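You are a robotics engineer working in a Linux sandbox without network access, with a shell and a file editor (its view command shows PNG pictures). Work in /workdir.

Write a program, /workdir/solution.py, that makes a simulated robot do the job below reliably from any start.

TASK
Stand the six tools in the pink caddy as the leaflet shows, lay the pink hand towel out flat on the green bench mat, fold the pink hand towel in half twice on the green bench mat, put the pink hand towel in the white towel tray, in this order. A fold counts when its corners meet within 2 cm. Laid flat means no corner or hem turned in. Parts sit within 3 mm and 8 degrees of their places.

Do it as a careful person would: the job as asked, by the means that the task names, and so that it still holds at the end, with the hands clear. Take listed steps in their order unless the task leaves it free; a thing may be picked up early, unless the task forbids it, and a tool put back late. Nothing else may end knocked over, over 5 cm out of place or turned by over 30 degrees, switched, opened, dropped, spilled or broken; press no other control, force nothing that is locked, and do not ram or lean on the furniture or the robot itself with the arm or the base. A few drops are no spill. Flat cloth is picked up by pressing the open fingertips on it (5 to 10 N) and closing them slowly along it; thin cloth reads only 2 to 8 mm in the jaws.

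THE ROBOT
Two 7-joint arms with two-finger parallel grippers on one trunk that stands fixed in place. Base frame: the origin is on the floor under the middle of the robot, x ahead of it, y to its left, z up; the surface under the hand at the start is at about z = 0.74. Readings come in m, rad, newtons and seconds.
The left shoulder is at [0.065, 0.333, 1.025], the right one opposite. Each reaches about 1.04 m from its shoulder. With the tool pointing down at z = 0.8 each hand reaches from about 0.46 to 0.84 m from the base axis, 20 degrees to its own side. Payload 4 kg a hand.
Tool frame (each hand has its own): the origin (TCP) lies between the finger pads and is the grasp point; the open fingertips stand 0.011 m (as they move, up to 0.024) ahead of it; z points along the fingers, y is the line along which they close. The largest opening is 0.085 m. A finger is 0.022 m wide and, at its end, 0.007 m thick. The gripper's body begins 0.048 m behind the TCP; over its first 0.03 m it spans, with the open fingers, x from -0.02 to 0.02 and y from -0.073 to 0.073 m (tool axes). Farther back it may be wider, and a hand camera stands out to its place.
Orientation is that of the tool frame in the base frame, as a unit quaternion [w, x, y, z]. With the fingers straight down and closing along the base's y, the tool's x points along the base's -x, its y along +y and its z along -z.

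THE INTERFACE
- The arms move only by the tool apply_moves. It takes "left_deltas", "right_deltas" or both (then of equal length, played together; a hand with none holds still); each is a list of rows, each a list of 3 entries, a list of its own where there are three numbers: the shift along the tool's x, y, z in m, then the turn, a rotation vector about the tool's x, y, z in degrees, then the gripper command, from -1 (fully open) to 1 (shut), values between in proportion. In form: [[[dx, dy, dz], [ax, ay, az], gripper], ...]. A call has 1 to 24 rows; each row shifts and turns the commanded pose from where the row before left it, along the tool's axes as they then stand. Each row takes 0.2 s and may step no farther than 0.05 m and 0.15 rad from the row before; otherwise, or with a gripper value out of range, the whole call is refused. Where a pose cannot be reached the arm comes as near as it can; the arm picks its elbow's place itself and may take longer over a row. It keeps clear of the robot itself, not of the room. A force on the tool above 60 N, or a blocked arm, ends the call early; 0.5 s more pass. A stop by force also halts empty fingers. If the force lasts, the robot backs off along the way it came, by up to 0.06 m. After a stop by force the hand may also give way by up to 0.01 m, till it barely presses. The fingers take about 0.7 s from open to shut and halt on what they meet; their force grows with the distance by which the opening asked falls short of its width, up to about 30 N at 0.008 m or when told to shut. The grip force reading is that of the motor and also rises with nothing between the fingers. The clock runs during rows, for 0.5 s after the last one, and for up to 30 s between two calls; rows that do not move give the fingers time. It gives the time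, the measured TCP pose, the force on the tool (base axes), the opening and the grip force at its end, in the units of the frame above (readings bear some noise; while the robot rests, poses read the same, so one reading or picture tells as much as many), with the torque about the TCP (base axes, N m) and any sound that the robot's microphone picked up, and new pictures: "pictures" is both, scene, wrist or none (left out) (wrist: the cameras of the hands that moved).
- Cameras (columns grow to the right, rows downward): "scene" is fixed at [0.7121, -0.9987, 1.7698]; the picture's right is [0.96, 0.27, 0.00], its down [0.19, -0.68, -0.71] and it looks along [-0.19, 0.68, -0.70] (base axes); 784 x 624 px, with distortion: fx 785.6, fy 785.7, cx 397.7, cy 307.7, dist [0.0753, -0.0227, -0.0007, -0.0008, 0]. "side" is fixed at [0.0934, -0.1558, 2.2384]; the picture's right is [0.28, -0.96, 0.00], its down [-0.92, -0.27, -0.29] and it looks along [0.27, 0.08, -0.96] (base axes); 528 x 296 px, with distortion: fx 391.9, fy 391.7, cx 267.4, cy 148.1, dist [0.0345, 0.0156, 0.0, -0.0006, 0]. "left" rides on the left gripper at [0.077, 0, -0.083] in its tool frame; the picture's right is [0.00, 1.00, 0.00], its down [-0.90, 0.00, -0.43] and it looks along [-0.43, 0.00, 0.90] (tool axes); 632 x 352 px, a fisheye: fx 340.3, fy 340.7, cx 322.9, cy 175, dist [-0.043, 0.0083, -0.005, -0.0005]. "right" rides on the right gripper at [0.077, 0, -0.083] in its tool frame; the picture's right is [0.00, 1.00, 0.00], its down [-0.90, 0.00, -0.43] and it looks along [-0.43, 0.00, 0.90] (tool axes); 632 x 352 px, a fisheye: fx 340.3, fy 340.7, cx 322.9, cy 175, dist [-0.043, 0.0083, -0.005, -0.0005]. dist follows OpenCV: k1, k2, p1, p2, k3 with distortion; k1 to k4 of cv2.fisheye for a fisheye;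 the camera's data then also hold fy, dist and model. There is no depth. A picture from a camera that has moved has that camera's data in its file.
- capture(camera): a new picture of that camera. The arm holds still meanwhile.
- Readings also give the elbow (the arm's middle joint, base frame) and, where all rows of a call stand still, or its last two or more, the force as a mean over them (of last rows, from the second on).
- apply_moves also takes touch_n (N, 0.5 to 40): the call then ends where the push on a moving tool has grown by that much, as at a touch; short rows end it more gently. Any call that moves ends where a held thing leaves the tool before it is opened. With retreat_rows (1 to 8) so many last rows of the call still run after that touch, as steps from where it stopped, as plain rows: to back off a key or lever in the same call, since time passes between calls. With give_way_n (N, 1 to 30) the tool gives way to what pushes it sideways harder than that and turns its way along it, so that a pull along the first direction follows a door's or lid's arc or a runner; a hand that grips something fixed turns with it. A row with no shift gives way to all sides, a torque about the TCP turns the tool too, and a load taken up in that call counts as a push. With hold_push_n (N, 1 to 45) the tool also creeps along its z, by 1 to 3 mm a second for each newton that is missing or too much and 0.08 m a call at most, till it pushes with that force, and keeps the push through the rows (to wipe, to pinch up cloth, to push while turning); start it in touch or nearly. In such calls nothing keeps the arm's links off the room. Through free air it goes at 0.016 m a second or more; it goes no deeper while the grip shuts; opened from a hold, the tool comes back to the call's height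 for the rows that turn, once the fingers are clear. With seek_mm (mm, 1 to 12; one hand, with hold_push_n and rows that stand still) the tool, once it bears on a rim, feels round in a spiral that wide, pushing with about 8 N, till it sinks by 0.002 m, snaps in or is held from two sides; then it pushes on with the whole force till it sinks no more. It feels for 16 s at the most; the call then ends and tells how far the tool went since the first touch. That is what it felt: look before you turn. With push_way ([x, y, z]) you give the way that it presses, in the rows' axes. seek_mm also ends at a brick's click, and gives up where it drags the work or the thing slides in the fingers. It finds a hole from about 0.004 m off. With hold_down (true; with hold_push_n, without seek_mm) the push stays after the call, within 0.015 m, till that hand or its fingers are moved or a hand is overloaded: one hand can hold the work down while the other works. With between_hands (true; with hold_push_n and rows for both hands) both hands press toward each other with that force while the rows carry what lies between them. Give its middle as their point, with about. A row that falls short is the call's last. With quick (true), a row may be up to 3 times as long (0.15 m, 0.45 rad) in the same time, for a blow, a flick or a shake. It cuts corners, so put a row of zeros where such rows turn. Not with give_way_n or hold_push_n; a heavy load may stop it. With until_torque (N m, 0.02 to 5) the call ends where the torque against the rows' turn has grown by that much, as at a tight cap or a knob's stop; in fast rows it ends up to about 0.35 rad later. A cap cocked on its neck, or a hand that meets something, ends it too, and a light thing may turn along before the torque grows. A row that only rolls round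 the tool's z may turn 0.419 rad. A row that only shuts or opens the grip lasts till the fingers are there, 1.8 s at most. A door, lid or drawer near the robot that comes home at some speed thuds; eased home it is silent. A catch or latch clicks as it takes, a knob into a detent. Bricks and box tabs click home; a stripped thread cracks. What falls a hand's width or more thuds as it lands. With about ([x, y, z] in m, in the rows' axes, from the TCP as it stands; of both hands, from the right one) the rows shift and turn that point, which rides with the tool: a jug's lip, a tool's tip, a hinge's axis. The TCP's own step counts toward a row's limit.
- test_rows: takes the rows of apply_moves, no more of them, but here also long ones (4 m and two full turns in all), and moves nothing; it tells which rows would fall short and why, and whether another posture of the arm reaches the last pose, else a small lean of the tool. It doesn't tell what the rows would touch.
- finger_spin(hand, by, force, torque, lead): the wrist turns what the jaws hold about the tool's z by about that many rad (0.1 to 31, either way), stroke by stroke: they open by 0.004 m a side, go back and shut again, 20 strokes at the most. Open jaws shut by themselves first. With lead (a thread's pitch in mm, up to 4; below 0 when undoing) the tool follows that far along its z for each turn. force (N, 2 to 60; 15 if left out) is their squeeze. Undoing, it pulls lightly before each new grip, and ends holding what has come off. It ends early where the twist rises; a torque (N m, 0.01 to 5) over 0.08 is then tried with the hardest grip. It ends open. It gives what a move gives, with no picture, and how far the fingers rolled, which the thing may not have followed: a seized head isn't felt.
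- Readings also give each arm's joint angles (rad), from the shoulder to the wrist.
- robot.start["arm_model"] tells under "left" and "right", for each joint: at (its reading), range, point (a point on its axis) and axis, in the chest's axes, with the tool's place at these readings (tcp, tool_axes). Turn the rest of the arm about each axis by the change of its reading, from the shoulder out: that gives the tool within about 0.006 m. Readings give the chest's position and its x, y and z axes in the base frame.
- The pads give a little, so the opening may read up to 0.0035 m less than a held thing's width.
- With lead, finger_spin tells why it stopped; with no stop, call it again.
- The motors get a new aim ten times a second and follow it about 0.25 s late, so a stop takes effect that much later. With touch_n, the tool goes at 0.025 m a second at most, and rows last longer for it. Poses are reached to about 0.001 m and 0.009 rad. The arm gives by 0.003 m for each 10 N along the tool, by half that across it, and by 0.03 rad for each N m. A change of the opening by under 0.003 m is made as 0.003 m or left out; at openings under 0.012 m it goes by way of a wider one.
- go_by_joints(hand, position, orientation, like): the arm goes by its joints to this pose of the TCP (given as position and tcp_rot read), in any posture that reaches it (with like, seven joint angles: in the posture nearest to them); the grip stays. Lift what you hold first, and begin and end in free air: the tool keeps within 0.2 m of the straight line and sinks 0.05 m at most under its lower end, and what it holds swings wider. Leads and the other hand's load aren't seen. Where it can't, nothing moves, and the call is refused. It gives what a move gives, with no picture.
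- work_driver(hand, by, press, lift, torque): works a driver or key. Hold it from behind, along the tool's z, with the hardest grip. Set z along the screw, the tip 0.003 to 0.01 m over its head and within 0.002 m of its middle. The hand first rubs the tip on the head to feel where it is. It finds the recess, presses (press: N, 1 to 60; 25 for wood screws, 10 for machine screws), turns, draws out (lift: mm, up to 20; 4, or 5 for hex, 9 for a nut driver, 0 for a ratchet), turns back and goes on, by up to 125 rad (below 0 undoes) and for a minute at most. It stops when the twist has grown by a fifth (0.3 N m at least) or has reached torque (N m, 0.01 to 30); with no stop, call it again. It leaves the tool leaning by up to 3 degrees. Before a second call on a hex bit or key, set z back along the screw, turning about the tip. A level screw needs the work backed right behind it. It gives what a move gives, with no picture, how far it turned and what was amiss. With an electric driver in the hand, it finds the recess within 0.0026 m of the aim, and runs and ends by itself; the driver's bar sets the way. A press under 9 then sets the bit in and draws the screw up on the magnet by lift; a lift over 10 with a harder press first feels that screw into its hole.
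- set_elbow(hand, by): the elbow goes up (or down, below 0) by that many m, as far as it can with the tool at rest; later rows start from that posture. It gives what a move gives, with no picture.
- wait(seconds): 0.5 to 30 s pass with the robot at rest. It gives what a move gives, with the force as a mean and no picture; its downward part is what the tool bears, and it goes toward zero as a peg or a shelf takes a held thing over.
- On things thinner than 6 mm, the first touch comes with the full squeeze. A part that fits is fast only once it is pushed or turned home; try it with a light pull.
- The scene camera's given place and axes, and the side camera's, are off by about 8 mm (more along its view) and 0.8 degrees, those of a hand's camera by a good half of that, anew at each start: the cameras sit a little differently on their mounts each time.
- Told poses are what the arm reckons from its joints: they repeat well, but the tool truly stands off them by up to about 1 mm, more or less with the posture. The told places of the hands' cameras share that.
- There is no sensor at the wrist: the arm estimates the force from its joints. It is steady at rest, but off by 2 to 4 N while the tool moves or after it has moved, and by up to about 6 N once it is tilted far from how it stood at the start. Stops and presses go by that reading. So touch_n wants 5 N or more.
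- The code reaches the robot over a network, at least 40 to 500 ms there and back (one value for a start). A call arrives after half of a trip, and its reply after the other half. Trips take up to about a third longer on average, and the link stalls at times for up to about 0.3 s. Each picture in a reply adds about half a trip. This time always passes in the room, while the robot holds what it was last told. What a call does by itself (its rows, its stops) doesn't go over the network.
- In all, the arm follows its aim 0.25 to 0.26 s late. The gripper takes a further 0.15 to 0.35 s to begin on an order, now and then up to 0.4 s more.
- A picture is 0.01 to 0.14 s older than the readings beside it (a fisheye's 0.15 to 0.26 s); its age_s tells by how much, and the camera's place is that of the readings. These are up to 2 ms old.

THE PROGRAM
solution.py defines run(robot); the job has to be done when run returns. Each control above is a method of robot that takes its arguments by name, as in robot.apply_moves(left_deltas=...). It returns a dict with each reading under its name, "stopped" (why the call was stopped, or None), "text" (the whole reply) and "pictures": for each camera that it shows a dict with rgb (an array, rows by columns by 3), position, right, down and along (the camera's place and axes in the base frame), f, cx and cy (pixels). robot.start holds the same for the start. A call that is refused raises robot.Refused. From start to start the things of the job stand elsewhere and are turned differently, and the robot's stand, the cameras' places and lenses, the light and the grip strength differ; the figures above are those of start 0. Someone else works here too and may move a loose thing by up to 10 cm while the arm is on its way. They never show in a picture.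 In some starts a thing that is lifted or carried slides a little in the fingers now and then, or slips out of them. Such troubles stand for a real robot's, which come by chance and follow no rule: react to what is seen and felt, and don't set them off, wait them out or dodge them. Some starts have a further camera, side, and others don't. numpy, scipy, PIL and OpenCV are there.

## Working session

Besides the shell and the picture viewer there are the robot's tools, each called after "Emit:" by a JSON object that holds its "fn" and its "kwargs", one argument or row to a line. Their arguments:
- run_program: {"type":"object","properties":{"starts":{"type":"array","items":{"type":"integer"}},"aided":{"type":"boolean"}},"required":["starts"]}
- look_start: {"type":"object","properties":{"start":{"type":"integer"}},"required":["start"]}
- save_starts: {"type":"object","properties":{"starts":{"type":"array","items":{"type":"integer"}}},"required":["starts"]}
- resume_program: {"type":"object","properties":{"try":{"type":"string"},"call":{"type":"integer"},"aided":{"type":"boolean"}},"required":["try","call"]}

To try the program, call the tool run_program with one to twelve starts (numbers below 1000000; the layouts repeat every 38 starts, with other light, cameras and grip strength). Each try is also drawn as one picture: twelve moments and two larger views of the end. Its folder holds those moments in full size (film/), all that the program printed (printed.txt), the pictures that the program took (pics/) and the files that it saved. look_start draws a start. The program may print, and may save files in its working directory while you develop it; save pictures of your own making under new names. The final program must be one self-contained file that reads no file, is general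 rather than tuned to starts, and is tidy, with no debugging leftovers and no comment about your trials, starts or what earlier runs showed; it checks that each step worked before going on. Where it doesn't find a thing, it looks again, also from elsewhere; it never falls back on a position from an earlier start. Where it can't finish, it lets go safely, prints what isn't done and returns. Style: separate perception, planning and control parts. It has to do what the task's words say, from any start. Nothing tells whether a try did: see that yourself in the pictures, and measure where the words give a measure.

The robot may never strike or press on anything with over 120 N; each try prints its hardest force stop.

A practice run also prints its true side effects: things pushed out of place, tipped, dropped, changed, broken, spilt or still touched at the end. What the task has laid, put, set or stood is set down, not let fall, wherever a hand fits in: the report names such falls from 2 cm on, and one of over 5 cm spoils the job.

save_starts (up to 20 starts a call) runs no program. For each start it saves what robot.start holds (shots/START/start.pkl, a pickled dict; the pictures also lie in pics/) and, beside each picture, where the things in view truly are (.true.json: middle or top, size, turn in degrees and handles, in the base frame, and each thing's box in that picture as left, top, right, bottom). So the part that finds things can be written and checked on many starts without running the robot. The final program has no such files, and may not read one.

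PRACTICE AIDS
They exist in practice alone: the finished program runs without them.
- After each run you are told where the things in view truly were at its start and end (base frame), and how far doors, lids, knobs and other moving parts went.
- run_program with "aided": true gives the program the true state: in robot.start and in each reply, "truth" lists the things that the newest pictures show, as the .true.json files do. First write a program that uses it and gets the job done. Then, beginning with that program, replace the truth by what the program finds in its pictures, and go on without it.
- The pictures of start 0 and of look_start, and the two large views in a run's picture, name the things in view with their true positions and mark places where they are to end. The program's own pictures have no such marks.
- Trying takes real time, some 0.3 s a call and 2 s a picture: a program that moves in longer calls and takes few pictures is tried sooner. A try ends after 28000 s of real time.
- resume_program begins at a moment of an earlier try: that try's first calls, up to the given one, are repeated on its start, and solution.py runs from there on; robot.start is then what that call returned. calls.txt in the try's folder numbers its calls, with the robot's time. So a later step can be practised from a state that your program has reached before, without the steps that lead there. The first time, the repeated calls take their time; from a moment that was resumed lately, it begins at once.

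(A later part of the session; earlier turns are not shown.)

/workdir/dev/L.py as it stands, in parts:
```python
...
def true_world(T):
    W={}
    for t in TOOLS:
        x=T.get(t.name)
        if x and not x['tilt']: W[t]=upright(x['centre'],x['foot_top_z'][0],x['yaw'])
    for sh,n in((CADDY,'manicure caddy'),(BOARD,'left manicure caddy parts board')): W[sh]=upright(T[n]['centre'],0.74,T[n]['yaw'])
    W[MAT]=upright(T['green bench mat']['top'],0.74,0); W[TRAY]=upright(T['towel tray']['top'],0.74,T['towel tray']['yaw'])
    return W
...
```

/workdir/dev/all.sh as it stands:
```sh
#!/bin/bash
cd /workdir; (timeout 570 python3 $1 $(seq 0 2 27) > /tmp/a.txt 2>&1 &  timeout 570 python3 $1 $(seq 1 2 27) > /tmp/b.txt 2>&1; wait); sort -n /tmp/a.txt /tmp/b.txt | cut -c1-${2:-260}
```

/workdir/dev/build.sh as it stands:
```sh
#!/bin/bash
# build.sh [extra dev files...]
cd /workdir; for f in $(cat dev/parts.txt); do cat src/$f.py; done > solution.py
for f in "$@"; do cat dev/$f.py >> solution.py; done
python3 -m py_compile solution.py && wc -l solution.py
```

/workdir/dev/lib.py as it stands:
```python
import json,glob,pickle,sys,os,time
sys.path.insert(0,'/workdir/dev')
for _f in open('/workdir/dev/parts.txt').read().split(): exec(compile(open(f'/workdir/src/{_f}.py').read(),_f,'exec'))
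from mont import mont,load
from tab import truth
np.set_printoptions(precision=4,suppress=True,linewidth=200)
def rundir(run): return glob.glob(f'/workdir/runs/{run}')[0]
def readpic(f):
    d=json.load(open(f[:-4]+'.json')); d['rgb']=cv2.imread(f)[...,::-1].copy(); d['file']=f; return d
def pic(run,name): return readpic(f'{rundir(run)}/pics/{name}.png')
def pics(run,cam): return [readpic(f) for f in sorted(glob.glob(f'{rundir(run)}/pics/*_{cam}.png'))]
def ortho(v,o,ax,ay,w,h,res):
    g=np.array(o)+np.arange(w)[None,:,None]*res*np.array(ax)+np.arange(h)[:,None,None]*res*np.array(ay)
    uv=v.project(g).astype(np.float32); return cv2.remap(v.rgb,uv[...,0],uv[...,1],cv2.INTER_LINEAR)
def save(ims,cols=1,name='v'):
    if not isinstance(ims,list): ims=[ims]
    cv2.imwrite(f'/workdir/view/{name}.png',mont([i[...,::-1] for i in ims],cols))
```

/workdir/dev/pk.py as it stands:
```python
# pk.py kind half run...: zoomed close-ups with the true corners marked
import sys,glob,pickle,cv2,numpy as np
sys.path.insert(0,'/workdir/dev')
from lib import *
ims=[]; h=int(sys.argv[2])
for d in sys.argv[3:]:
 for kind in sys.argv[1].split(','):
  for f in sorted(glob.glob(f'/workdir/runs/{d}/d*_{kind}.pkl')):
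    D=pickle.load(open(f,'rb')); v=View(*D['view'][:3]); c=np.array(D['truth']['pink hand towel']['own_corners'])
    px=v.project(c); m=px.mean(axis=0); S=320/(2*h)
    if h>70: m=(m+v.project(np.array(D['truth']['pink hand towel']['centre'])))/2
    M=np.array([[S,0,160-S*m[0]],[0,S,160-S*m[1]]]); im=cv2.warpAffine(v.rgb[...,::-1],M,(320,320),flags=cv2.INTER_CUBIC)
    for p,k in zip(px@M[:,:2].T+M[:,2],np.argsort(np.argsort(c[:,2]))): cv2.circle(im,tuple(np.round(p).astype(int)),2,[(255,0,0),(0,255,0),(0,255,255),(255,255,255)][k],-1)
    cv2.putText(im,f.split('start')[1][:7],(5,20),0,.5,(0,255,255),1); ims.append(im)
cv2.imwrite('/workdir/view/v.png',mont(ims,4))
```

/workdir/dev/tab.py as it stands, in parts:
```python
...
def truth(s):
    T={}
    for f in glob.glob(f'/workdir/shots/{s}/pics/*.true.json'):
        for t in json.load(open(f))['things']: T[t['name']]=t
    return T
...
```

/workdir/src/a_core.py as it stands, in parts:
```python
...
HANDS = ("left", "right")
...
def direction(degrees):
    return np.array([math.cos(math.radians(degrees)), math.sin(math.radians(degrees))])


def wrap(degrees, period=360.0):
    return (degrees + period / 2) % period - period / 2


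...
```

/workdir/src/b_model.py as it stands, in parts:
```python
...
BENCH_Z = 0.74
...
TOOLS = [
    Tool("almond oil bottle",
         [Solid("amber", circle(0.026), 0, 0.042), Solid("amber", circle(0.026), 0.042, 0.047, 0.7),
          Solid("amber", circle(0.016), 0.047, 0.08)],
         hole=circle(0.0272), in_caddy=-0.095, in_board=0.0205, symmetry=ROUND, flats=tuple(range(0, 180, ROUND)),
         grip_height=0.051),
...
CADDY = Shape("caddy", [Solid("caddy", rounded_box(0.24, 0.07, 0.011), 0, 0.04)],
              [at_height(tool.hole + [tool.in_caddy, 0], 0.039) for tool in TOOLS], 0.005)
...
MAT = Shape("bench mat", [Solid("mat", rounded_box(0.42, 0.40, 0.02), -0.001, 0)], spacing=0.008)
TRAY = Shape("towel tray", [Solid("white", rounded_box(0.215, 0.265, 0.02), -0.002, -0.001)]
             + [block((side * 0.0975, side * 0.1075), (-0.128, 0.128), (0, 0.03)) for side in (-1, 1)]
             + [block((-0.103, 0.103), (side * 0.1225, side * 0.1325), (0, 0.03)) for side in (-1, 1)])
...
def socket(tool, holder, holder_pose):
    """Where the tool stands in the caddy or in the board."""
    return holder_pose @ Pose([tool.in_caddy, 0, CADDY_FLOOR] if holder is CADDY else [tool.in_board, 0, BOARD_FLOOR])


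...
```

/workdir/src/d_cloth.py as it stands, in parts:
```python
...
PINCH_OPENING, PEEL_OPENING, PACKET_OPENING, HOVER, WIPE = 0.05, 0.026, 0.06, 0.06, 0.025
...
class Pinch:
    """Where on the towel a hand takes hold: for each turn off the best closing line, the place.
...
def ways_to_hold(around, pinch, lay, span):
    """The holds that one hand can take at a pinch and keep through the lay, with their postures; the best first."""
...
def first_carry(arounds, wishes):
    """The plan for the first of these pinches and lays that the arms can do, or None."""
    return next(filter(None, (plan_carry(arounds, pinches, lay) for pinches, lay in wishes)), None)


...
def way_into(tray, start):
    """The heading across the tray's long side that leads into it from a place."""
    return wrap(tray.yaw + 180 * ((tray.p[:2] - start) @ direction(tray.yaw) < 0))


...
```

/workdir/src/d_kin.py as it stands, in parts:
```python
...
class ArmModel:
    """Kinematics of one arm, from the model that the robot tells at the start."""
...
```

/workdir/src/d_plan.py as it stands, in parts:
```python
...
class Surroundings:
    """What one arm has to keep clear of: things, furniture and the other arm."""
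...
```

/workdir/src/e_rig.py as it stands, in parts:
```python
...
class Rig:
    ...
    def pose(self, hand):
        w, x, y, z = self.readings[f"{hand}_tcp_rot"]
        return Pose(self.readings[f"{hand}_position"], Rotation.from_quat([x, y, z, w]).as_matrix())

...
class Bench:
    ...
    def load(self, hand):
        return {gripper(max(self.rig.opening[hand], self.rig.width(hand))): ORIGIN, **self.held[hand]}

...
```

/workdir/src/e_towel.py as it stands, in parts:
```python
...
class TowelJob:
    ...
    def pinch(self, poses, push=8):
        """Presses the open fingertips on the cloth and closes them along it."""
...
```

```bash
cd /workdir; python3 dev/tw.py 065_start62; sed -n '1,75p' runs/065_start62/log.txt | grep -v "route gap" | cut -c1-175
```

```text
   0.0   234 keys True
 431.5   234 ways []
 431.5   234 TOWEL look [[429, -276, 757], [418, -284, 750], [410, -301, 747], [435, -284, 764]] sides [15, 19, 35, 12] diag [33, 22] open 0.27 top 0.779
 431.5   235 CARRY right [ 0.4612 -0.318   0.7777] yaw -170 cost 2.7 way 0 kind L4
 434.7   238   #1 apply 1  | r [0.5211, -0.3404, 1.1465] e=[ 0.   0.  -0.2] [0. 0. 0.] F=[1.5, -1.2, -2.9] w=0.0256 gf=0.1  
 436.8   241   #2 go_by   | r [0.4604, -0.3177, 0.9308] e=[-0.8  0.3 -0.2] [0.1 0.1 0.2] F=[2.1, -0.2, -0.2] w=0.0256 gf=0.1  
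 438.4   244   #3 apply 4  | r [0.4607, -0.3178, 0.8375] e=[-0.5  0.2 -0.2] [ 0.1 -0.1  0.2] F=[0.3, 0.0, -1.2] w=0.0256 gf=0.0  
 439.9   246   #4 apply 3  | r [0.4606, -0.3182, 0.7916] e=[-0.6 -0.2 -0.1] [0.1 0.  0.2] F=[1.0, -0.9, -0.3] w=0.0256 gf=0.2  
 442.2   257   #5 apply 5 {'touch_n': 10} | r [0.4612, -0.318, 0.7827] e=[0. 0. 0.] [0. 0. 0.] F=[1.0, -0.7, 2.6] w=0.0252 gf=0.1 stopped in row 5 (right hand): the force on t
 444.1   266   #6 apply 5 {'hold_push_n': 6} | r [0.4612, -0.3179, 0.7814] e=[ 0.   0.1 -1.3] [0. 0. 0.] F=[1.1, -0.7, 6.1] w=0.0256 gf=0.1  
 451.9   313   #7 apply 5 {'hold_push_n': 6} | r [0.4612, -0.318, 0.782] e=[ 0.   0.  -0.7] [ 0.1  0.1 -0.1] F=[1.6, 0.3, 6.4] w=0.0072 gf=11.8  
 453.8   321   #8 apply 5  | r [0.4601, -0.3176, 0.7868] e=[0. 0. 0.] [0. 0. 0.] F=[2.1, 0.7, 0.0] w=0.0036 gf=21.8  
 457.4   334   #9 apply 23  | r [0.3587, -0.1955, 1.0219] e=[0. 0. 0.] [0. 0. 0.] F=[2.4, -0.2, -1.8] w=0.0 gf=17.0 stopped in row 14 (right hand): the held thing left the too
 463.3   341   #10 apply 24  | r [0.5217, -0.0747, 0.9628] e=[ 0.2 -0.5 -0.6] [-0.1  0.2  0.1] F=[0.4, 0.0, -2.1] w=0.0 gf=16.9  
 466.4   345   #11 apply 11  | r [0.668, -0.0746, 0.7711] e=[ 1.3 -0.4  0.2] [-0.   0.2  0.1] F=[1.6, -0.8, -1.5] w=0.0 gf=17.0  
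 468.2   346   #12 apply 4 {'touch_n': 7} | r [0.6674, -0.0746, 0.7662] e=[0. 0. 0.] [0. 0. 0.] F=[1.9, -0.8, -0.3] w=0.0 gf=17.4 stopped in row 4 (right hand): the force on t
 470.9   349   #13 apply 9 {'hold_push_n': 6} | r [0.6795, -0.0772, 0.7655] e=[-0.1  1.8 -0.7] [-0.2  0.   0. ] F=[-4.5, -1.8, 6.2] w=0.032 gf=1.1  
 472.8   350   #14 apply 5 {'hold_push_n': 6} | r [0.7046, -0.078, 0.7657] e=[-0.   1.  -0.5] [-0.2  0.   0. ] F=[-3.9, -2.0, 4.8] w=0.0316 gf=1.2  
 474.4   352   #15 apply 4  | r [0.7047, -0.077, 0.8223] e=[0. 0. 0.] [0. 0. 0.] F=[0.7, -0.6, -3.2] w=0.0312 gf=0.0  
 476.3   354   #16 apply 5  | r [0.705, -0.0765, 0.9263] e=[ 0.3  0.5 -0. ] [0. 0. 0.] F=[-0.4, -0.2, -2.0] w=0.0312 gf=0.0  
 484.4   360   #17 go_by   | r [0.455, -0.4499, 1.0404] e=[0.  0.1 0.4] [ 0.1 -0.1  0.2] F=[2.3, 0.1, -3.2] w=0.0312 gf=0.0  
 489.0   364   #18 go_by   | l [0.535, -0.0652, 1.1473] e=[ 0.5 -0.2  0.2] [0.1 0.1 0.1] F=[-0.8, -0.5, -0.3] w=0.0853 gf=0.0  
 489.0   366   #19 capture left
 492.3   368   #20 go_by   | l [0.3334, -0.1996, 1.1871] e=[-0.6 -0.2 -0.2] [-0.1 -0.1 -0.2] F=[1.7, -0.9, -1.9] w=0.0853 gf=0.0  
 492.3   370   #21 capture left
 492.3   370 TOWEL look [[441, -253, 748], [427, -248, 747], [400, -249, 747], [339, -138, 743]] sides [15, 27, 127, 154] diag [41, 141] open 0.22 top 0.815
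 492.3   370 SHEET [[282, -234], [434, -398], [505, -332], [363, -160]] sides [224.  97. 224. 109.] dent 32.1 blunt [29.  0. 44.  2.] area 0.217
 492.3   382 CARRY right [ 0.3471 -0.2461  0.7692] yaw 162 cost 4.9 way 0 kind L2
 505.6   391   #22 apply 1  | r [0.4551, -0.4499, 1.0402] e=[0.1 0.1 0.2] [ 0.1 -0.1  0.2] F=[1.4, -0.1, -2.7] w=0.026 gf=0.0  
 510.1   395   #23 go_by   | l [0.4552, 0.2098, 1.04] e=[ 0.2 -0.2  0. ] [ 0.1 -0.1 -0.2] F=[0.1, -1.4, -1.6] w=0.0853 gf=0.0  
 514.0   398   #24 go_by   | r [0.3469, -0.2464, 0.9306] e=[-0.2 -0.3 -0.4] [0.  0.  0.1] F=[2.2, -1.6, -1.7] w=0.026 gf=0.1  
 515.7   400   #25 apply 4  | r [0.3469, -0.2465, 0.8296] e=[-0.2 -0.4  0.4] [-0.  -0.1  0.1] F=[0.4, -0.1, -1.0] w=0.026 gf=0.1  
 517.1   405   #26 apply 3  | r [0.3472, -0.2465, 0.7833] e=[ 0.1 -0.4  0.1] [-0.  -0.1  0.1] F=[0.1, 0.1, -1.3] w=0.026 gf=0.0  
 519.0   412   #27 apply 5 {'touch_n': 10} | r [0.3473, -0.2464, 0.7692] e=[ 0.2 -0.3  2. ] [0.  0.1 0.1] F=[1.0, -0.3, 2.4] w=0.0264 gf=0.2  
 520.9   420   #28 apply 5 {'hold_push_n': 6} | r [0.3472, -0.2463, 0.7684] e=[ 0.1 -0.2  1.2] [0.  0.1 0.1] F=[0.4, -0.5, 5.3] w=0.0264 gf=0.7  
 523.8   436   #29 apply 5 {'hold_push_n': 6} | r [0.3473, -0.2456, 0.7682] e=[0.2 0.5 1. ] [-0.1  0.2  0.1] F=[0.2, -0.1, 5.9] w=0.0036 gf=21.2  
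 525.6   445   #30 apply 5  | r [0.3473, -0.2461, 0.7739] e=[ 0.2  0.  -1.3] [-0.2  0.1  0.1] F=[0.5, 0.6, -3.4] w=0.0032 gf=20.4  
 531.3   469   #31 apply 24  | r [0.2599, -0.0646, 1.1681] e=[-0.1  0.4 -0.9] [-0.   0.4 -0. ] F=[1.2, -0.9, -4.0] w=0.0024 gf=21.1  
 532.4   472   #32 apply 1  | r [0.26, -0.0648, 1.168] e=[ 0.   0.2 -1. ] [-0.1  0.   0.1] F=[1.0, -1.0, -3.9] w=0.0024 gf=20.6  
 538.1   492   #33 apply 24  | r [0.646, -0.0649, 0.8231] e=[-0.   0.1 -2.1] [-0.1  0.   0.1] F=[-0.6, -0.3, -2.0] w=0.0024 gf=20.8  
 539.6   498   #34 apply 3  | r [0.6717, -0.0634, 0.7787] e=[0. 0. 0.] [0. 0. 0.] F=[-1.8, 0.4, 8.5] w=0.0024 gf=20.7  
 541.3   504   #35 apply 4 {'touch_n': 7} | r [0.6729, -0.0629, 0.7801] e=[0. 0. 0.] [0. 0. 0.] F=[0.5, 0.7, 2.0] w=0.0024 gf=20.9 stopped in row 4 (right hand): the force on 
 544.0   514   #36 apply 9 {'hold_push_n': 6} | r [0.6779, -0.0524, 0.7763] e=[0. 0. 0.] [0. 0. 0.] F=[0.5, -1.5, 6.8] w=0.032 gf=1.1  
 545.9   521   #37 apply 5 {'hold_push_n': 6} | r [0.7015, -0.0527, 0.7747] e=[-1.4 -0.3 -1.6] [0.  0.2 0. ] F=[-2.7, -0.4, 5.2] w=0.032 gf=0.8  
 547.5   525   #38 apply 4  | r [0.7008, -0.0531, 0.8282] e=[0. 0. 0.] [0. 0. 0.] F=[1.4, -1.8, -2.9] w=0.0312 gf=0.1  
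 549.2   528   #39 apply 4  | r [0.6941, -0.0564, 0.9246] e=[ 0.3 -0.2  0.7] [0. 0. 0.] F=[0.3, 0.1, -2.7] w=0.0312 gf=0.1  
 555.7   534   #40 go_by   | r [0.4548, -0.4502, 1.0403] e=[-0.2 -0.2  0.3] [-0.1  0.1 -0.1] F=[2.1, 0.1, -3.0] w=0.0312 gf=0.1  
 560.3   539   #41 go_by   | l [0.5345, -0.065, 1.1469] e=[ 0.   0.  -0.2] [0.1 0.3 0.2] F=[0.9, -0.4, 0.8] w=0.0853 gf=0.0  
 560.3   541   #42 capture left
 560.3   541 TOWEL look [[395, -8, 745], [410, -18, 743], [657, -146, 751], [586, -147, 743]] sides [18, 278, 71, 236] diag [296, 218] open 0.38 top 0.785
 560.3   541 SHEET [[407, -139], [700, -127], [682, -12], [393, 3]] sides [293. 116. 290. 143.] dent 29.5 blunt [ 3. 20. 32. 12.] area 0.364
 560.3   544 CARRY left [ 0.4327 -0.0293  0.7634] yaw -67 cost 1.5 right [ 0.4445 -0.1289  0.7661] yaw 100 cost 1.2 way 180 kind L1
 565.3   549   #43 apply 1  | l [0.5347, -0.0648, 1.1471] e=[0.2 0.2 0. ] [-0.   0.3  0.2] F=[0.9, -0.5, 0.8] w=0.05 gf=0.1 | r [0.4551, -0.45, 1.0401] e=[0.1 0.  0.1] [-0.1 -
 571.9   557   #44 go_by   | l [0.4327, 0.051, 0.9304] e=[-0.   0.3 -0.6] [-0.3  0.   0.1] F=[0.3, 0.3, 0.3] w=0.05 gf=0.1  
 577.2   562   #45 go_by   | r [0.444, -0.2089, 0.9315] e=[-0.5 -0.   0.5] [ 0.1  0.3 -0.1] F=[0.5, -1.4, -1.1] w=0.0504 gf=0.1  
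 579.4   566   #46 apply 7  | l [0.4329, -0.0296, 0.8231] e=[ 0.2 -0.3 -0.3] [-0.2 -0.   0.1] F=[1.2, -1.2, -1.2] w=0.05 gf=0.0 | r [0.4445, -0.1296, 0.8261] e=[ 0.  -0.7  0. 
 581.0   568   #47 apply 3  | l [0.4332, -0.0297, 0.7771] e=[ 0.5 -0.4 -0.3] [-0.3  0.   0.1] F=[0.4, -1.3, -0.7] w=0.05 gf=0.1 | r [0.444, -0.1287, 0.7799] e=[-0.5  0.2 -0.2]
 583.8   579   #48 apply 5 {'touch_n': 10} | l [0.4334, -0.03, 0.7661] e=[0. 0. 0.] [0. 0. 0.] F=[-1.5, 1.4, 8.5] w=0.0512 gf=1.6 | r [0.4462, -0.1287, 0.768] e=[0. 0. 0.] [0.
 585.7   586   #49 apply 5 {'hold_push_n': 8} | l [0.4334, -0.03, 0.7663] e=[0.  0.  0.2] [0. 0. 0.] F=[-1.6, 1.1, 7.6] w=0.0508 gf=1.4 | r [0.4467, -0.1285, 0.7676] e=[ 0.5  
 588.8   600   #50 apply 5 {'hold_push_n': 8} | l [0.4336, -0.0323, 0.7712] e=[0. 0. 0.] [0. 0. 0.] F=[0.0, -3.1, 10.3] w=0.0104 gf=21.2 | r [0.4468, -0.1277, 0.7709] e=[0.6 1
 590.6   608   #51 apply 5  | l [0.4326, -0.032, 0.7751] e=[0. 0. 0.] [0. 0. 0.] F=[-0.7, -4.3, 2.9] w=0.008 gf=15.5 | r [0.4446, -0.1279, 0.7737] e=[-1.6  0.8 -2.3] [-0.4  0.
 595.6   630   #52 apply 20  | l [0.7327, -0.0206, 1.0784] e=[0. 0. 0.] [0. 0. 0.] F=[1.1, -5.3, -2.4] w=0.0072 gf=14.1 | r [0.7402, -0.1178, 1.0768] e=[0. 0. 0.] [0. 0. 0.] F
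 597.1   636   #53 apply 21 {'touch_n': 5} | l [0.7322, -0.0208, 1.0791] e=[0. 0. 0.] [0. 0. 0.] F=[0.1, -5.1, -3.4] w=0.0072 gf=13.6 | r [0.7398, -0.1182, 1.0769] e=[0. 0. 0.
 602.8   658   #54 apply 24  | l [0.4234, -0.0253, 0.7766] e=[0. 0. 0.] [0. 0. 0.] F=[1.4, -0.9, 7.4] w=0.0072 gf=13.9 | r [0.4202, -0.1165, 0.7728] e=[ 2.2 -1.   1.9] [ 0.3  
 604.3   663   #55 apply 4 {'touch_n': 7} | l [0.4225, -0.0252, 0.7741] e=[0. 0. 0.] [0. 0. 0.] F=[0.5, 0.6, 2.6] w=0.0072 gf=14.2 | r [0.4207, -0.1164, 0.7735] e=[0. 0. 0.] [
 607.0   672   #56 apply 9 {'hold_push_n': 6} | l [0.3989, -0.0327, 0.7655] e=[0. 0. 0.] [0. 0. 0.] F=[0.8, 0.4, 2.9] w=0.056 gf=0.9 | r [0.3961, -0.1152, 0.7683] e=[0. 0. 0.]
 608.9   678   #57 apply 5 {'hold_push_n': 6} | l [0.3753, -0.0336, 0.7652] e=[ 1.4 -0.9 -0.3] [-0.3 -0.1 -0. ] F=[2.3, -0.2, 4.4] w=0.0552 gf=2.0 | r [0.3725, -0.1132, 0.7674
 610.5   683   #58 apply 4  | l [0.3739, -0.0329, 0.8217] e=[0. 0. 0.] [0. 0. 0.] F=[-0.3, -1.5, -1.4] w=0.0545 gf=0.0 | r [0.3704, -0.1133, 0.8242] e=[0. 0. 0.] [0. 0. 0.] F=
 612.8   686   #59 apply 7  | l [0.3734, 0.0469, 0.9307] e=[-0.5 -0.2 -0.3] [ 0.1 -0.1 -0.1] F=[-0.5, -0.6, -0.7] w=0.0545 gf=0.1 | r [0.3719, -0.1934, 0.9315] e=[ 1.5 -0.1  0
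 618.4   691   #60 go_by   | r [0.4549, -0.4503, 1.04] e=[-0.1 -0.3  0. ] [ 0.1 -0.1  0. ] F=[1.4, 1.5, -2.2] w=0.0555 gf=0.2  
 619.9   692   #61 apply 1  | l [0.3734, 0.0468, 0.9308] e=[-0.5 -0.3 -0.2] [ 0.1  0.1 -0.1] F=[-1.4, -1.6, -0.8] w=0.0853 gf=0.1  
 626.6   698   #62 go_by   | l [0.5346, -0.0649, 1.1467] e=[ 0.1  0.1 -0.4] [-0.1 -0.2 -0. ] F=[0.3, 0.0, -1.4] w=0.0853 gf=0.2  
 626.6   700   #63 capture left
 629.8   703   #64 go_by   | l [0.4674, -0.0569, 1.1873] e=[0.1 0.1 0. ] [ 0.3  0.1 -0.2] F=[1.3, -1.0, -0.5] w=0.0853 gf=0.1  
 629.8   705   #65 capture left
```

View /workdir/view/v.png

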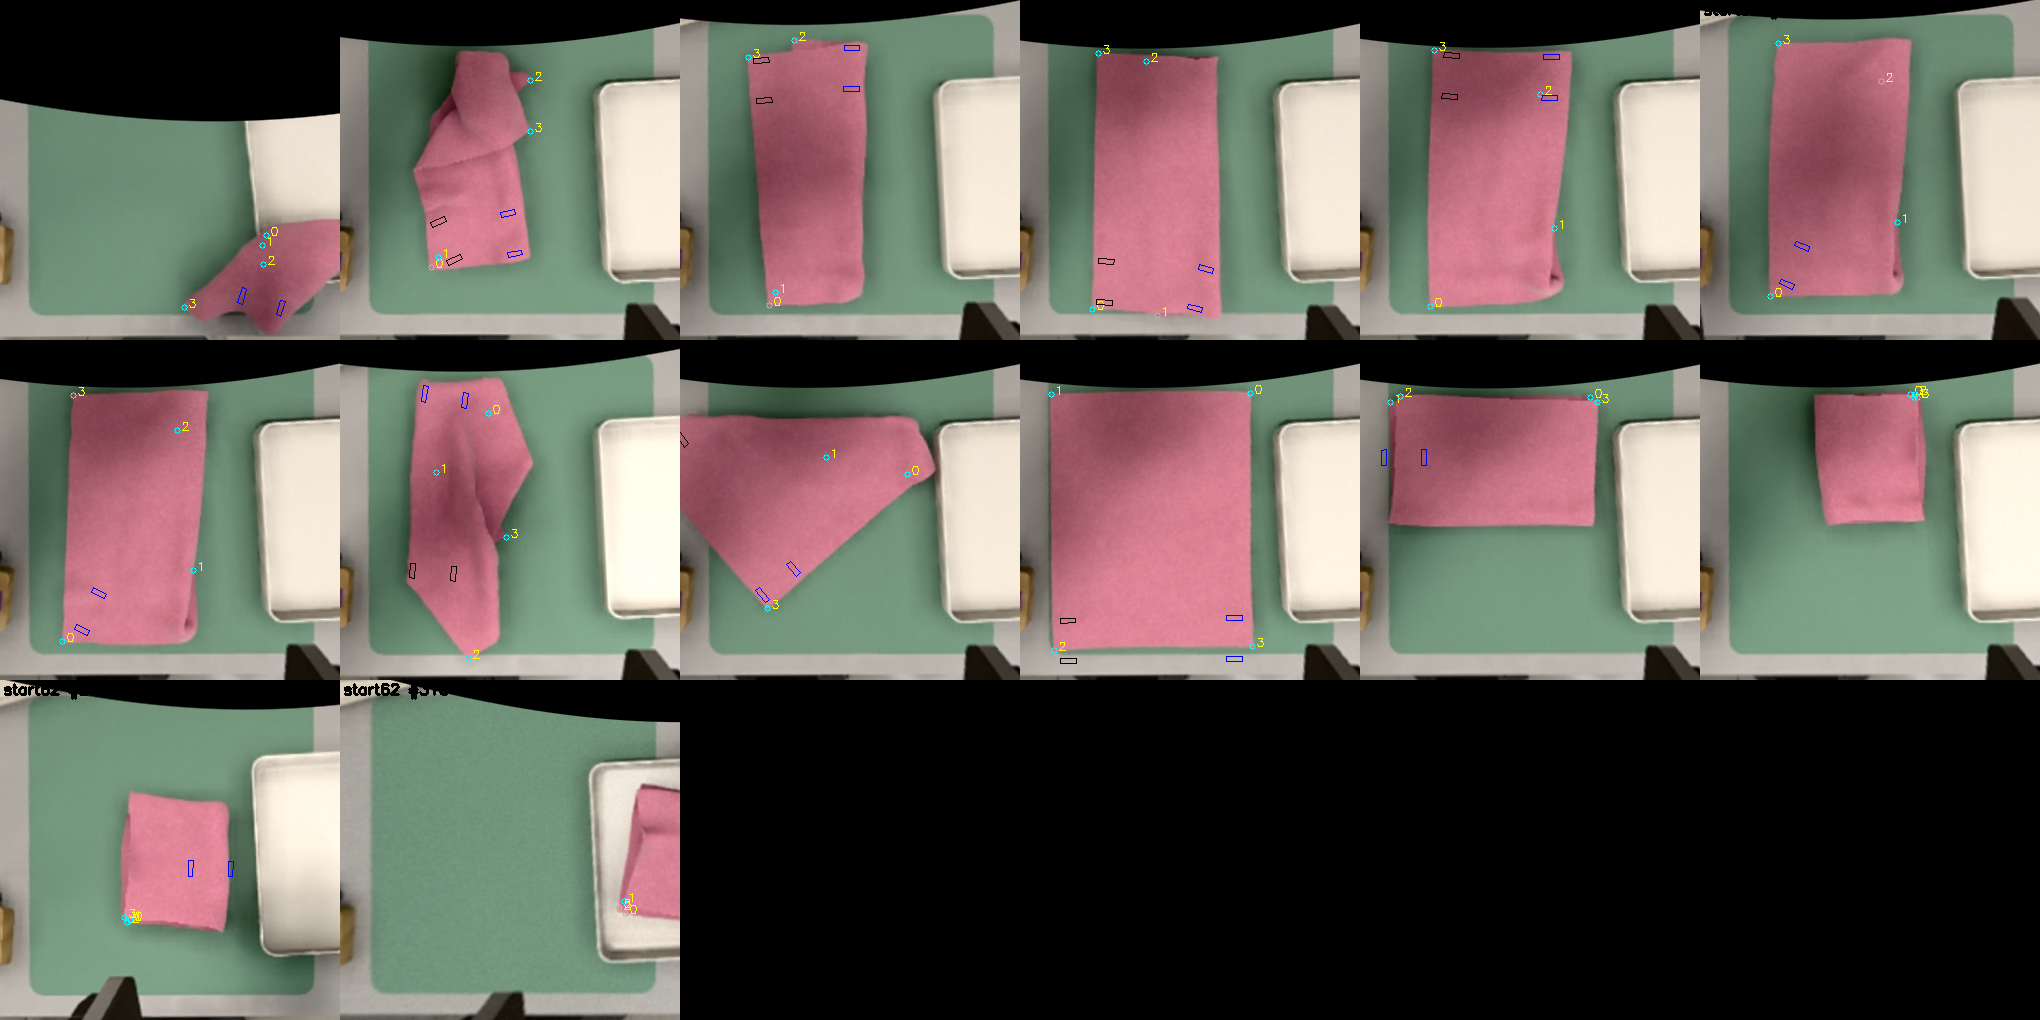

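```bash
cd /workdir; python3 dev/pk.py close,peek 110 065_start62; tail -42 runs/065_start62/log.txt | head -28 | grep -v "route gap" | cut -c1-175
```

```text
1274.4  2235   #283 apply 2  | r [0.6048, -0.118, 0.785] e=[-0.5 -0.3  0. ] [ 0.   0.  -0.2] F=[1.3, -0.6, -1.2] w=0.0853 gf=0.0  
1277.0  2243   #284 apply 7 {'touch_n': 8} | r [0.6055, -0.1175, 0.7656] e=[0. 0. 0.] [0. 0. 0.] F=[-0.1, -0.7, 1.6] w=0.0853 gf=0.5 stopped in row 7 (right hand): the force o
1282.7  2273   #285 apply 24 {'hold_push_n': 6} | r [0.5217, -0.064, 0.7616] e=[0. 0. 0.] [0. 0. 0.] F=[0.8, -0.5, 6.4] w=0.0876 gf=2.1  
1286.6  2294   #286 apply 15 {'hold_push_n': 6} | r [0.5123, -0.1299, 0.7618] e=[0. 0. 0.] [0. 0. 0.] F=[2.8, 3.4, 5.4] w=0.088 gf=2.2  
1288.2  2300   #287 apply 4  | r [0.5115, -0.1324, 0.8175] e=[0. 0. 0.] [0. 0. 0.] F=[1.0, -1.0, -2.8] w=0.0853 gf=0.1  
1289.9  2302   #288 apply 4  | r [0.5115, -0.1327, 0.9115] e=[ 0.  -0.3 -0.5] [ 0.1 -0.1  0. ] F=[3.2, -0.7, -4.0] w=0.0853 gf=0.0  
1293.1  2306   #289 go_by   | r [0.4544, -0.4506, 1.0398] e=[-0.6 -0.6 -0.2] [0.1 0.2 0. ] F=[2.0, 0.6, -3.2] w=0.0853 gf=0.1  
1297.2  2311   #290 go_by   | l [0.3897, -0.2402, 1.1302] e=[-0.5 -0.1 -0.4] [ 0.   0.  -0.1] F=[0.6, -0.7, -0.5] w=0.0853 gf=0.1  
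1297.2  2313   #291 capture left
1297.2  2314 TOWEL look [[433, -62, 743], [435, -62, 761], [430, -58, 754], [438, -54, 748]] sides [18, 9, 11, 11] diag [12, 16] open 0.26 top 0.772
1297.2  2314 SHEET [[420, -197], [591, -198], [608, -62], [434, -52]] sides [171. 137. 174. 145.] dent 4.7 blunt [7. 3. 5. 4.] area 0.244
1297.2  2315 tray [ 0.522  -0.3475  0.74  ] yaw -87.0 z [0. 0. 1.] {'name': 'towel tray', 'top': [0.521, -0.346, 0.744], 'size': [0.209, 0.259], 'yaw': -87.0}
1297.2  2315 CARRY right [ 0.5056 -0.1791  0.764 ] yaw 180 cost 0.0 way 89.63983885498611 kind L4
1301.3  2319   #292 apply 1  | r [0.4547, -0.4501, 1.0395] e=[-0.3 -0.1 -0.5] [ 0.   0.1 -0.2] F=[1.5, 0.4, -2.7] w=0.0604 gf=0.1  
1305.4  2324   #293 go_by   | l [0.4549, 0.2099, 1.0398] e=[-0.1 -0.1 -0.2] [0.2 0.1 0.1] F=[0.4, 0.1, 1.0] w=0.0853 gf=0.1  
1308.0  2327   #294 go_by   | r [0.5056, -0.1788, 0.9311] e=[-0.   0.3  0.1] [ 0.1 -0.1  0.1] F=[2.4, -1.1, -2.2] w=0.0604 gf=0.0  
1309.9  2329   #295 apply 5  | r [0.5064, -0.1789, 0.8238] e=[ 0.8  0.2 -0.2] [ 0.1 -0.1  0.1] F=[0.6, -0.3, -1.9] w=0.0604 gf=0.3  
1311.3  2331   #296 apply 3  | r [0.5053, -0.1792, 0.7773] e=[-0.3 -0.1 -0.7] [ 0.1 -0.1  0.1] F=[2.7, -1.1, -1.5] w=0.0604 gf=0.0  
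1313.2  2336   #297 apply 5 {'touch_n': 10} | r [0.506, -0.1788, 0.765] e=[0.4 0.3 3. ] [ 0.3 -0.  -0. ] F=[1.9, -1.8, 6.2] w=0.0608 gf=0.8  
1315.1  2345   #298 apply 5 {'hold_push_n': 8} | r [0.506, -0.179, 0.7647] e=[0.4 0.1 2.7] [0.3 0.1 0.1] F=[2.7, -1.9, 7.7] w=0.0612 gf=1.8  
1317.7  2359   #299 apply 5 {'hold_push_n': 8} | r [0.5075, -0.1788, 0.772] e=[0. 0. 0.] [0. 0. 0.] F=[0.8, -0.5, 9.8] w=0.0168 gf=15.9  
1319.6  2369   #300 apply 5  | r [0.5071, -0.1787, 0.7749] e=[0. 0. 0.] [0. 0. 0.] F=[4.1, -0.1, 1.7] w=0.012 gf=17.2  
1322.1  2382   #301 apply 8  | r [0.5213, -0.2211, 0.8268] e=[-1.5 -0.4 -2.1] [-0.1 -0.3  0.3] F=[1.8, 0.4, -2.0] w=0.0108 gf=15.4  
1325.2  2399   #302 apply 11  | r [0.5197, -0.3831, 0.7903] e=[-2.1 -0.3 -1.2] [-0.4 -0.2  0.4] F=[1.7, -0.6, -2.5] w=0.0108 gf=14.7  
1327.5  2408   #303 apply 4  | r [0.5194, -0.3832, 0.7902] e=[-2.4 -0.4 -1.3] [-0.2 -0.2  0.4] F=[1.5, -0.5, -2.5] w=0.0348 gf=0.0  
1328.7  2412   #304 apply 2  | r [0.5195, -0.3984, 0.7936] e=[-2.2 -0.6 -1.9] [-0.1 -0.1  0.3] F=[1.7, 1.4, -3.3] w=0.0348 gf=0.1  
1330.2  2417   #305 apply 3  | r [0.519, -0.4097, 0.8138] e=[-2.6  0.1 -1.7] [-0.1 -0.1  0.3] F=[2.4, 0.6, -3.2] w=0.0348 gf=0.0  
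1331.7  2420   #306 apply 3  | r [0.5196, -0.4101, 0.8738] e=[-2.  -0.3 -1.7] [-0.1 -0.1  0.3] F=[2.7, -0.3, -3.9] w=0.0348 gf=0.1  
```

View /workdir/view/v.png

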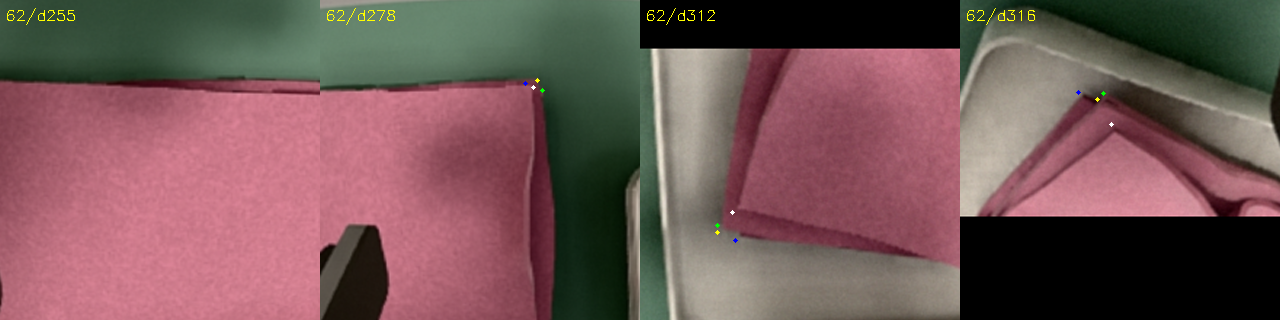

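```bash
cd /workdir; cat > dev/t13.py <<'EOF'
exec(open('/workdir/dev/L.py').read())
def desc(p): return 'NONE' if p is None else ' '.join(f"{h[0]}{wrap(H.pose.yaw+180):.0f}c{H.cost:.1f}s{H.pinch.side}" for h,H in p[0].items())+f" lean {p[1].lean}"
class St2(Stowing):
    span=0.124
    def curve(self, side, span):
        ahead = [-0.112, -0.062, -0.032, -0.007, 0.018, 0.04]
        height = np.array([0.055, 0.055, 0.055, 0.048, 0.038, 0.028])
        return np.c_[self.middle + side*span/2*direction(self.way+90) + np.outer(ahead, direction(self.way)), BENCH_Z + height]
for s in (map(int,sys.argv[1:]) if sys.argv[1:] else range(28)):
    T=truth(s); W=true_world(T); D=load(s); A={h:ArmModel(D,h) for h in HANDS}; t0=time.time()
    for t in TOOLS: W[t]=socket(t,CADDY,W[CADDY])
    ar={h:Surroundings(A[h],W) for h in HANDS}; tray=W[TRAY]; way=way_into(tray,W[MAT].p[:2])
    mid=tray.p[:2]-.215*direction(way)+.05*direction(way)
    pin=[Pinch(way,{0:mid+sd*.062*direction(way+90)},sd,4,PACKET_OPENING,-11) for sd in (1,-1)]
    single=[[h[0]+str(sd) for h in HANDS for sd,p in zip((1,-1),pin) if next(ways_to_hold(ar[h],p,St2(tray.p[:2],way,38),.124),None)]]
    p=first_carry(ar,((pin,St2(tray.p[:2],way,l)) for l in (38,20)))
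    print(s,tray.p[:2].round(2),round(way),single,desc(p),f"{time.time()-t0:.0f}s",flush=True)
EOF
dev/build.sh; dev/all.sh dev/t13.py
```

```text
2537 solution.py
0 [ 0.53 -0.32] -100 [['l-1', 'r1', 'r-1']] NONE 2s
1 [ 0.62 -0.38] -110 [['r-1']] NONE 1s
2 [ 0.63 -0.38] -94 [['r1', 'r-1']] NONE 1s
3 [ 0.66 -0.43] -115 [['r-1']] NONE 1s
4 [ 0.49 -0.21] -98 [['l1', 'l-1', 'r1', 'r-1']] NONE 3s
5 [ 0.65 -0.36] -91 [['r1', 'r-1']] NONE 1s
6 [ 0.63 -0.44] -91 [['r1', 'r-1']] NONE 1s
7 [ 0.66 -0.26] -98 [['r-1']] NONE 1s
8 [ 0.53 -0.35] -68 [['r1', 'r-1']] NONE 2s
9 [ 0.57 -0.24] -91 [['l-1', 'r1', 'r-1']] NONE 2s
10 [ 0.47 -0.38] -80 [['r1', 'r-1']] NONE 2s
11 [ 0.56 -0.39] -113 [['r1', 'r-1']] NONE 1s
12 [ 0.51 -0.12] -83 [['l1', 'l-1', 'r1', 'r-1']] NONE 3s
13 [ 0.57 -0.33] -62 [['r1', 'r-1']] NONE 1s
14 [ 0.54 -0.3 ] -78 [['r1', 'r-1']] NONE 2s
15 [ 0.68 -0.32] -67 [['r1', 'r-1']] NONE 1s
16 [ 0.62 -0.32] -78 [['r1', 'r-1']] NONE 1s
17 [ 0.59 -0.33] -103 [['r1', 'r-1']] NONE 2s
18 [ 0.63 -0.36] -62 [['r1', 'r-1']] NONE 1s
19 [ 0.63 -0.42] -117 [['r-1']] NONE 1s
20 [ 0.42 -0.42] -62 [['r1']] NONE 1s
21 [ 0.55 -0.3 ] -115 [['l-1', 'r-1']] NONE 2s
22 [ 0.6 -0.4] -115 [['r-1']] NONE 1s
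23 [ 0.48 -0.22] -76 [['l1', 'l-1', 'r1', 'r-1']] NONE 3s
24 [ 0.51 -0.34] -84 [['r1', 'r-1']] NONE 1s
25 [ 0.56 -0.35] -112 [['r1', 'r-1']] NONE 2s
26 [ 0.47 -0.33] -118 [['l-1', 'r1', 'r-1']] NONE 2s
27 [ 0.48 -0.21] -104 [['l1', 'l-1', 'r1', 'r-1']] NONE 3s
```

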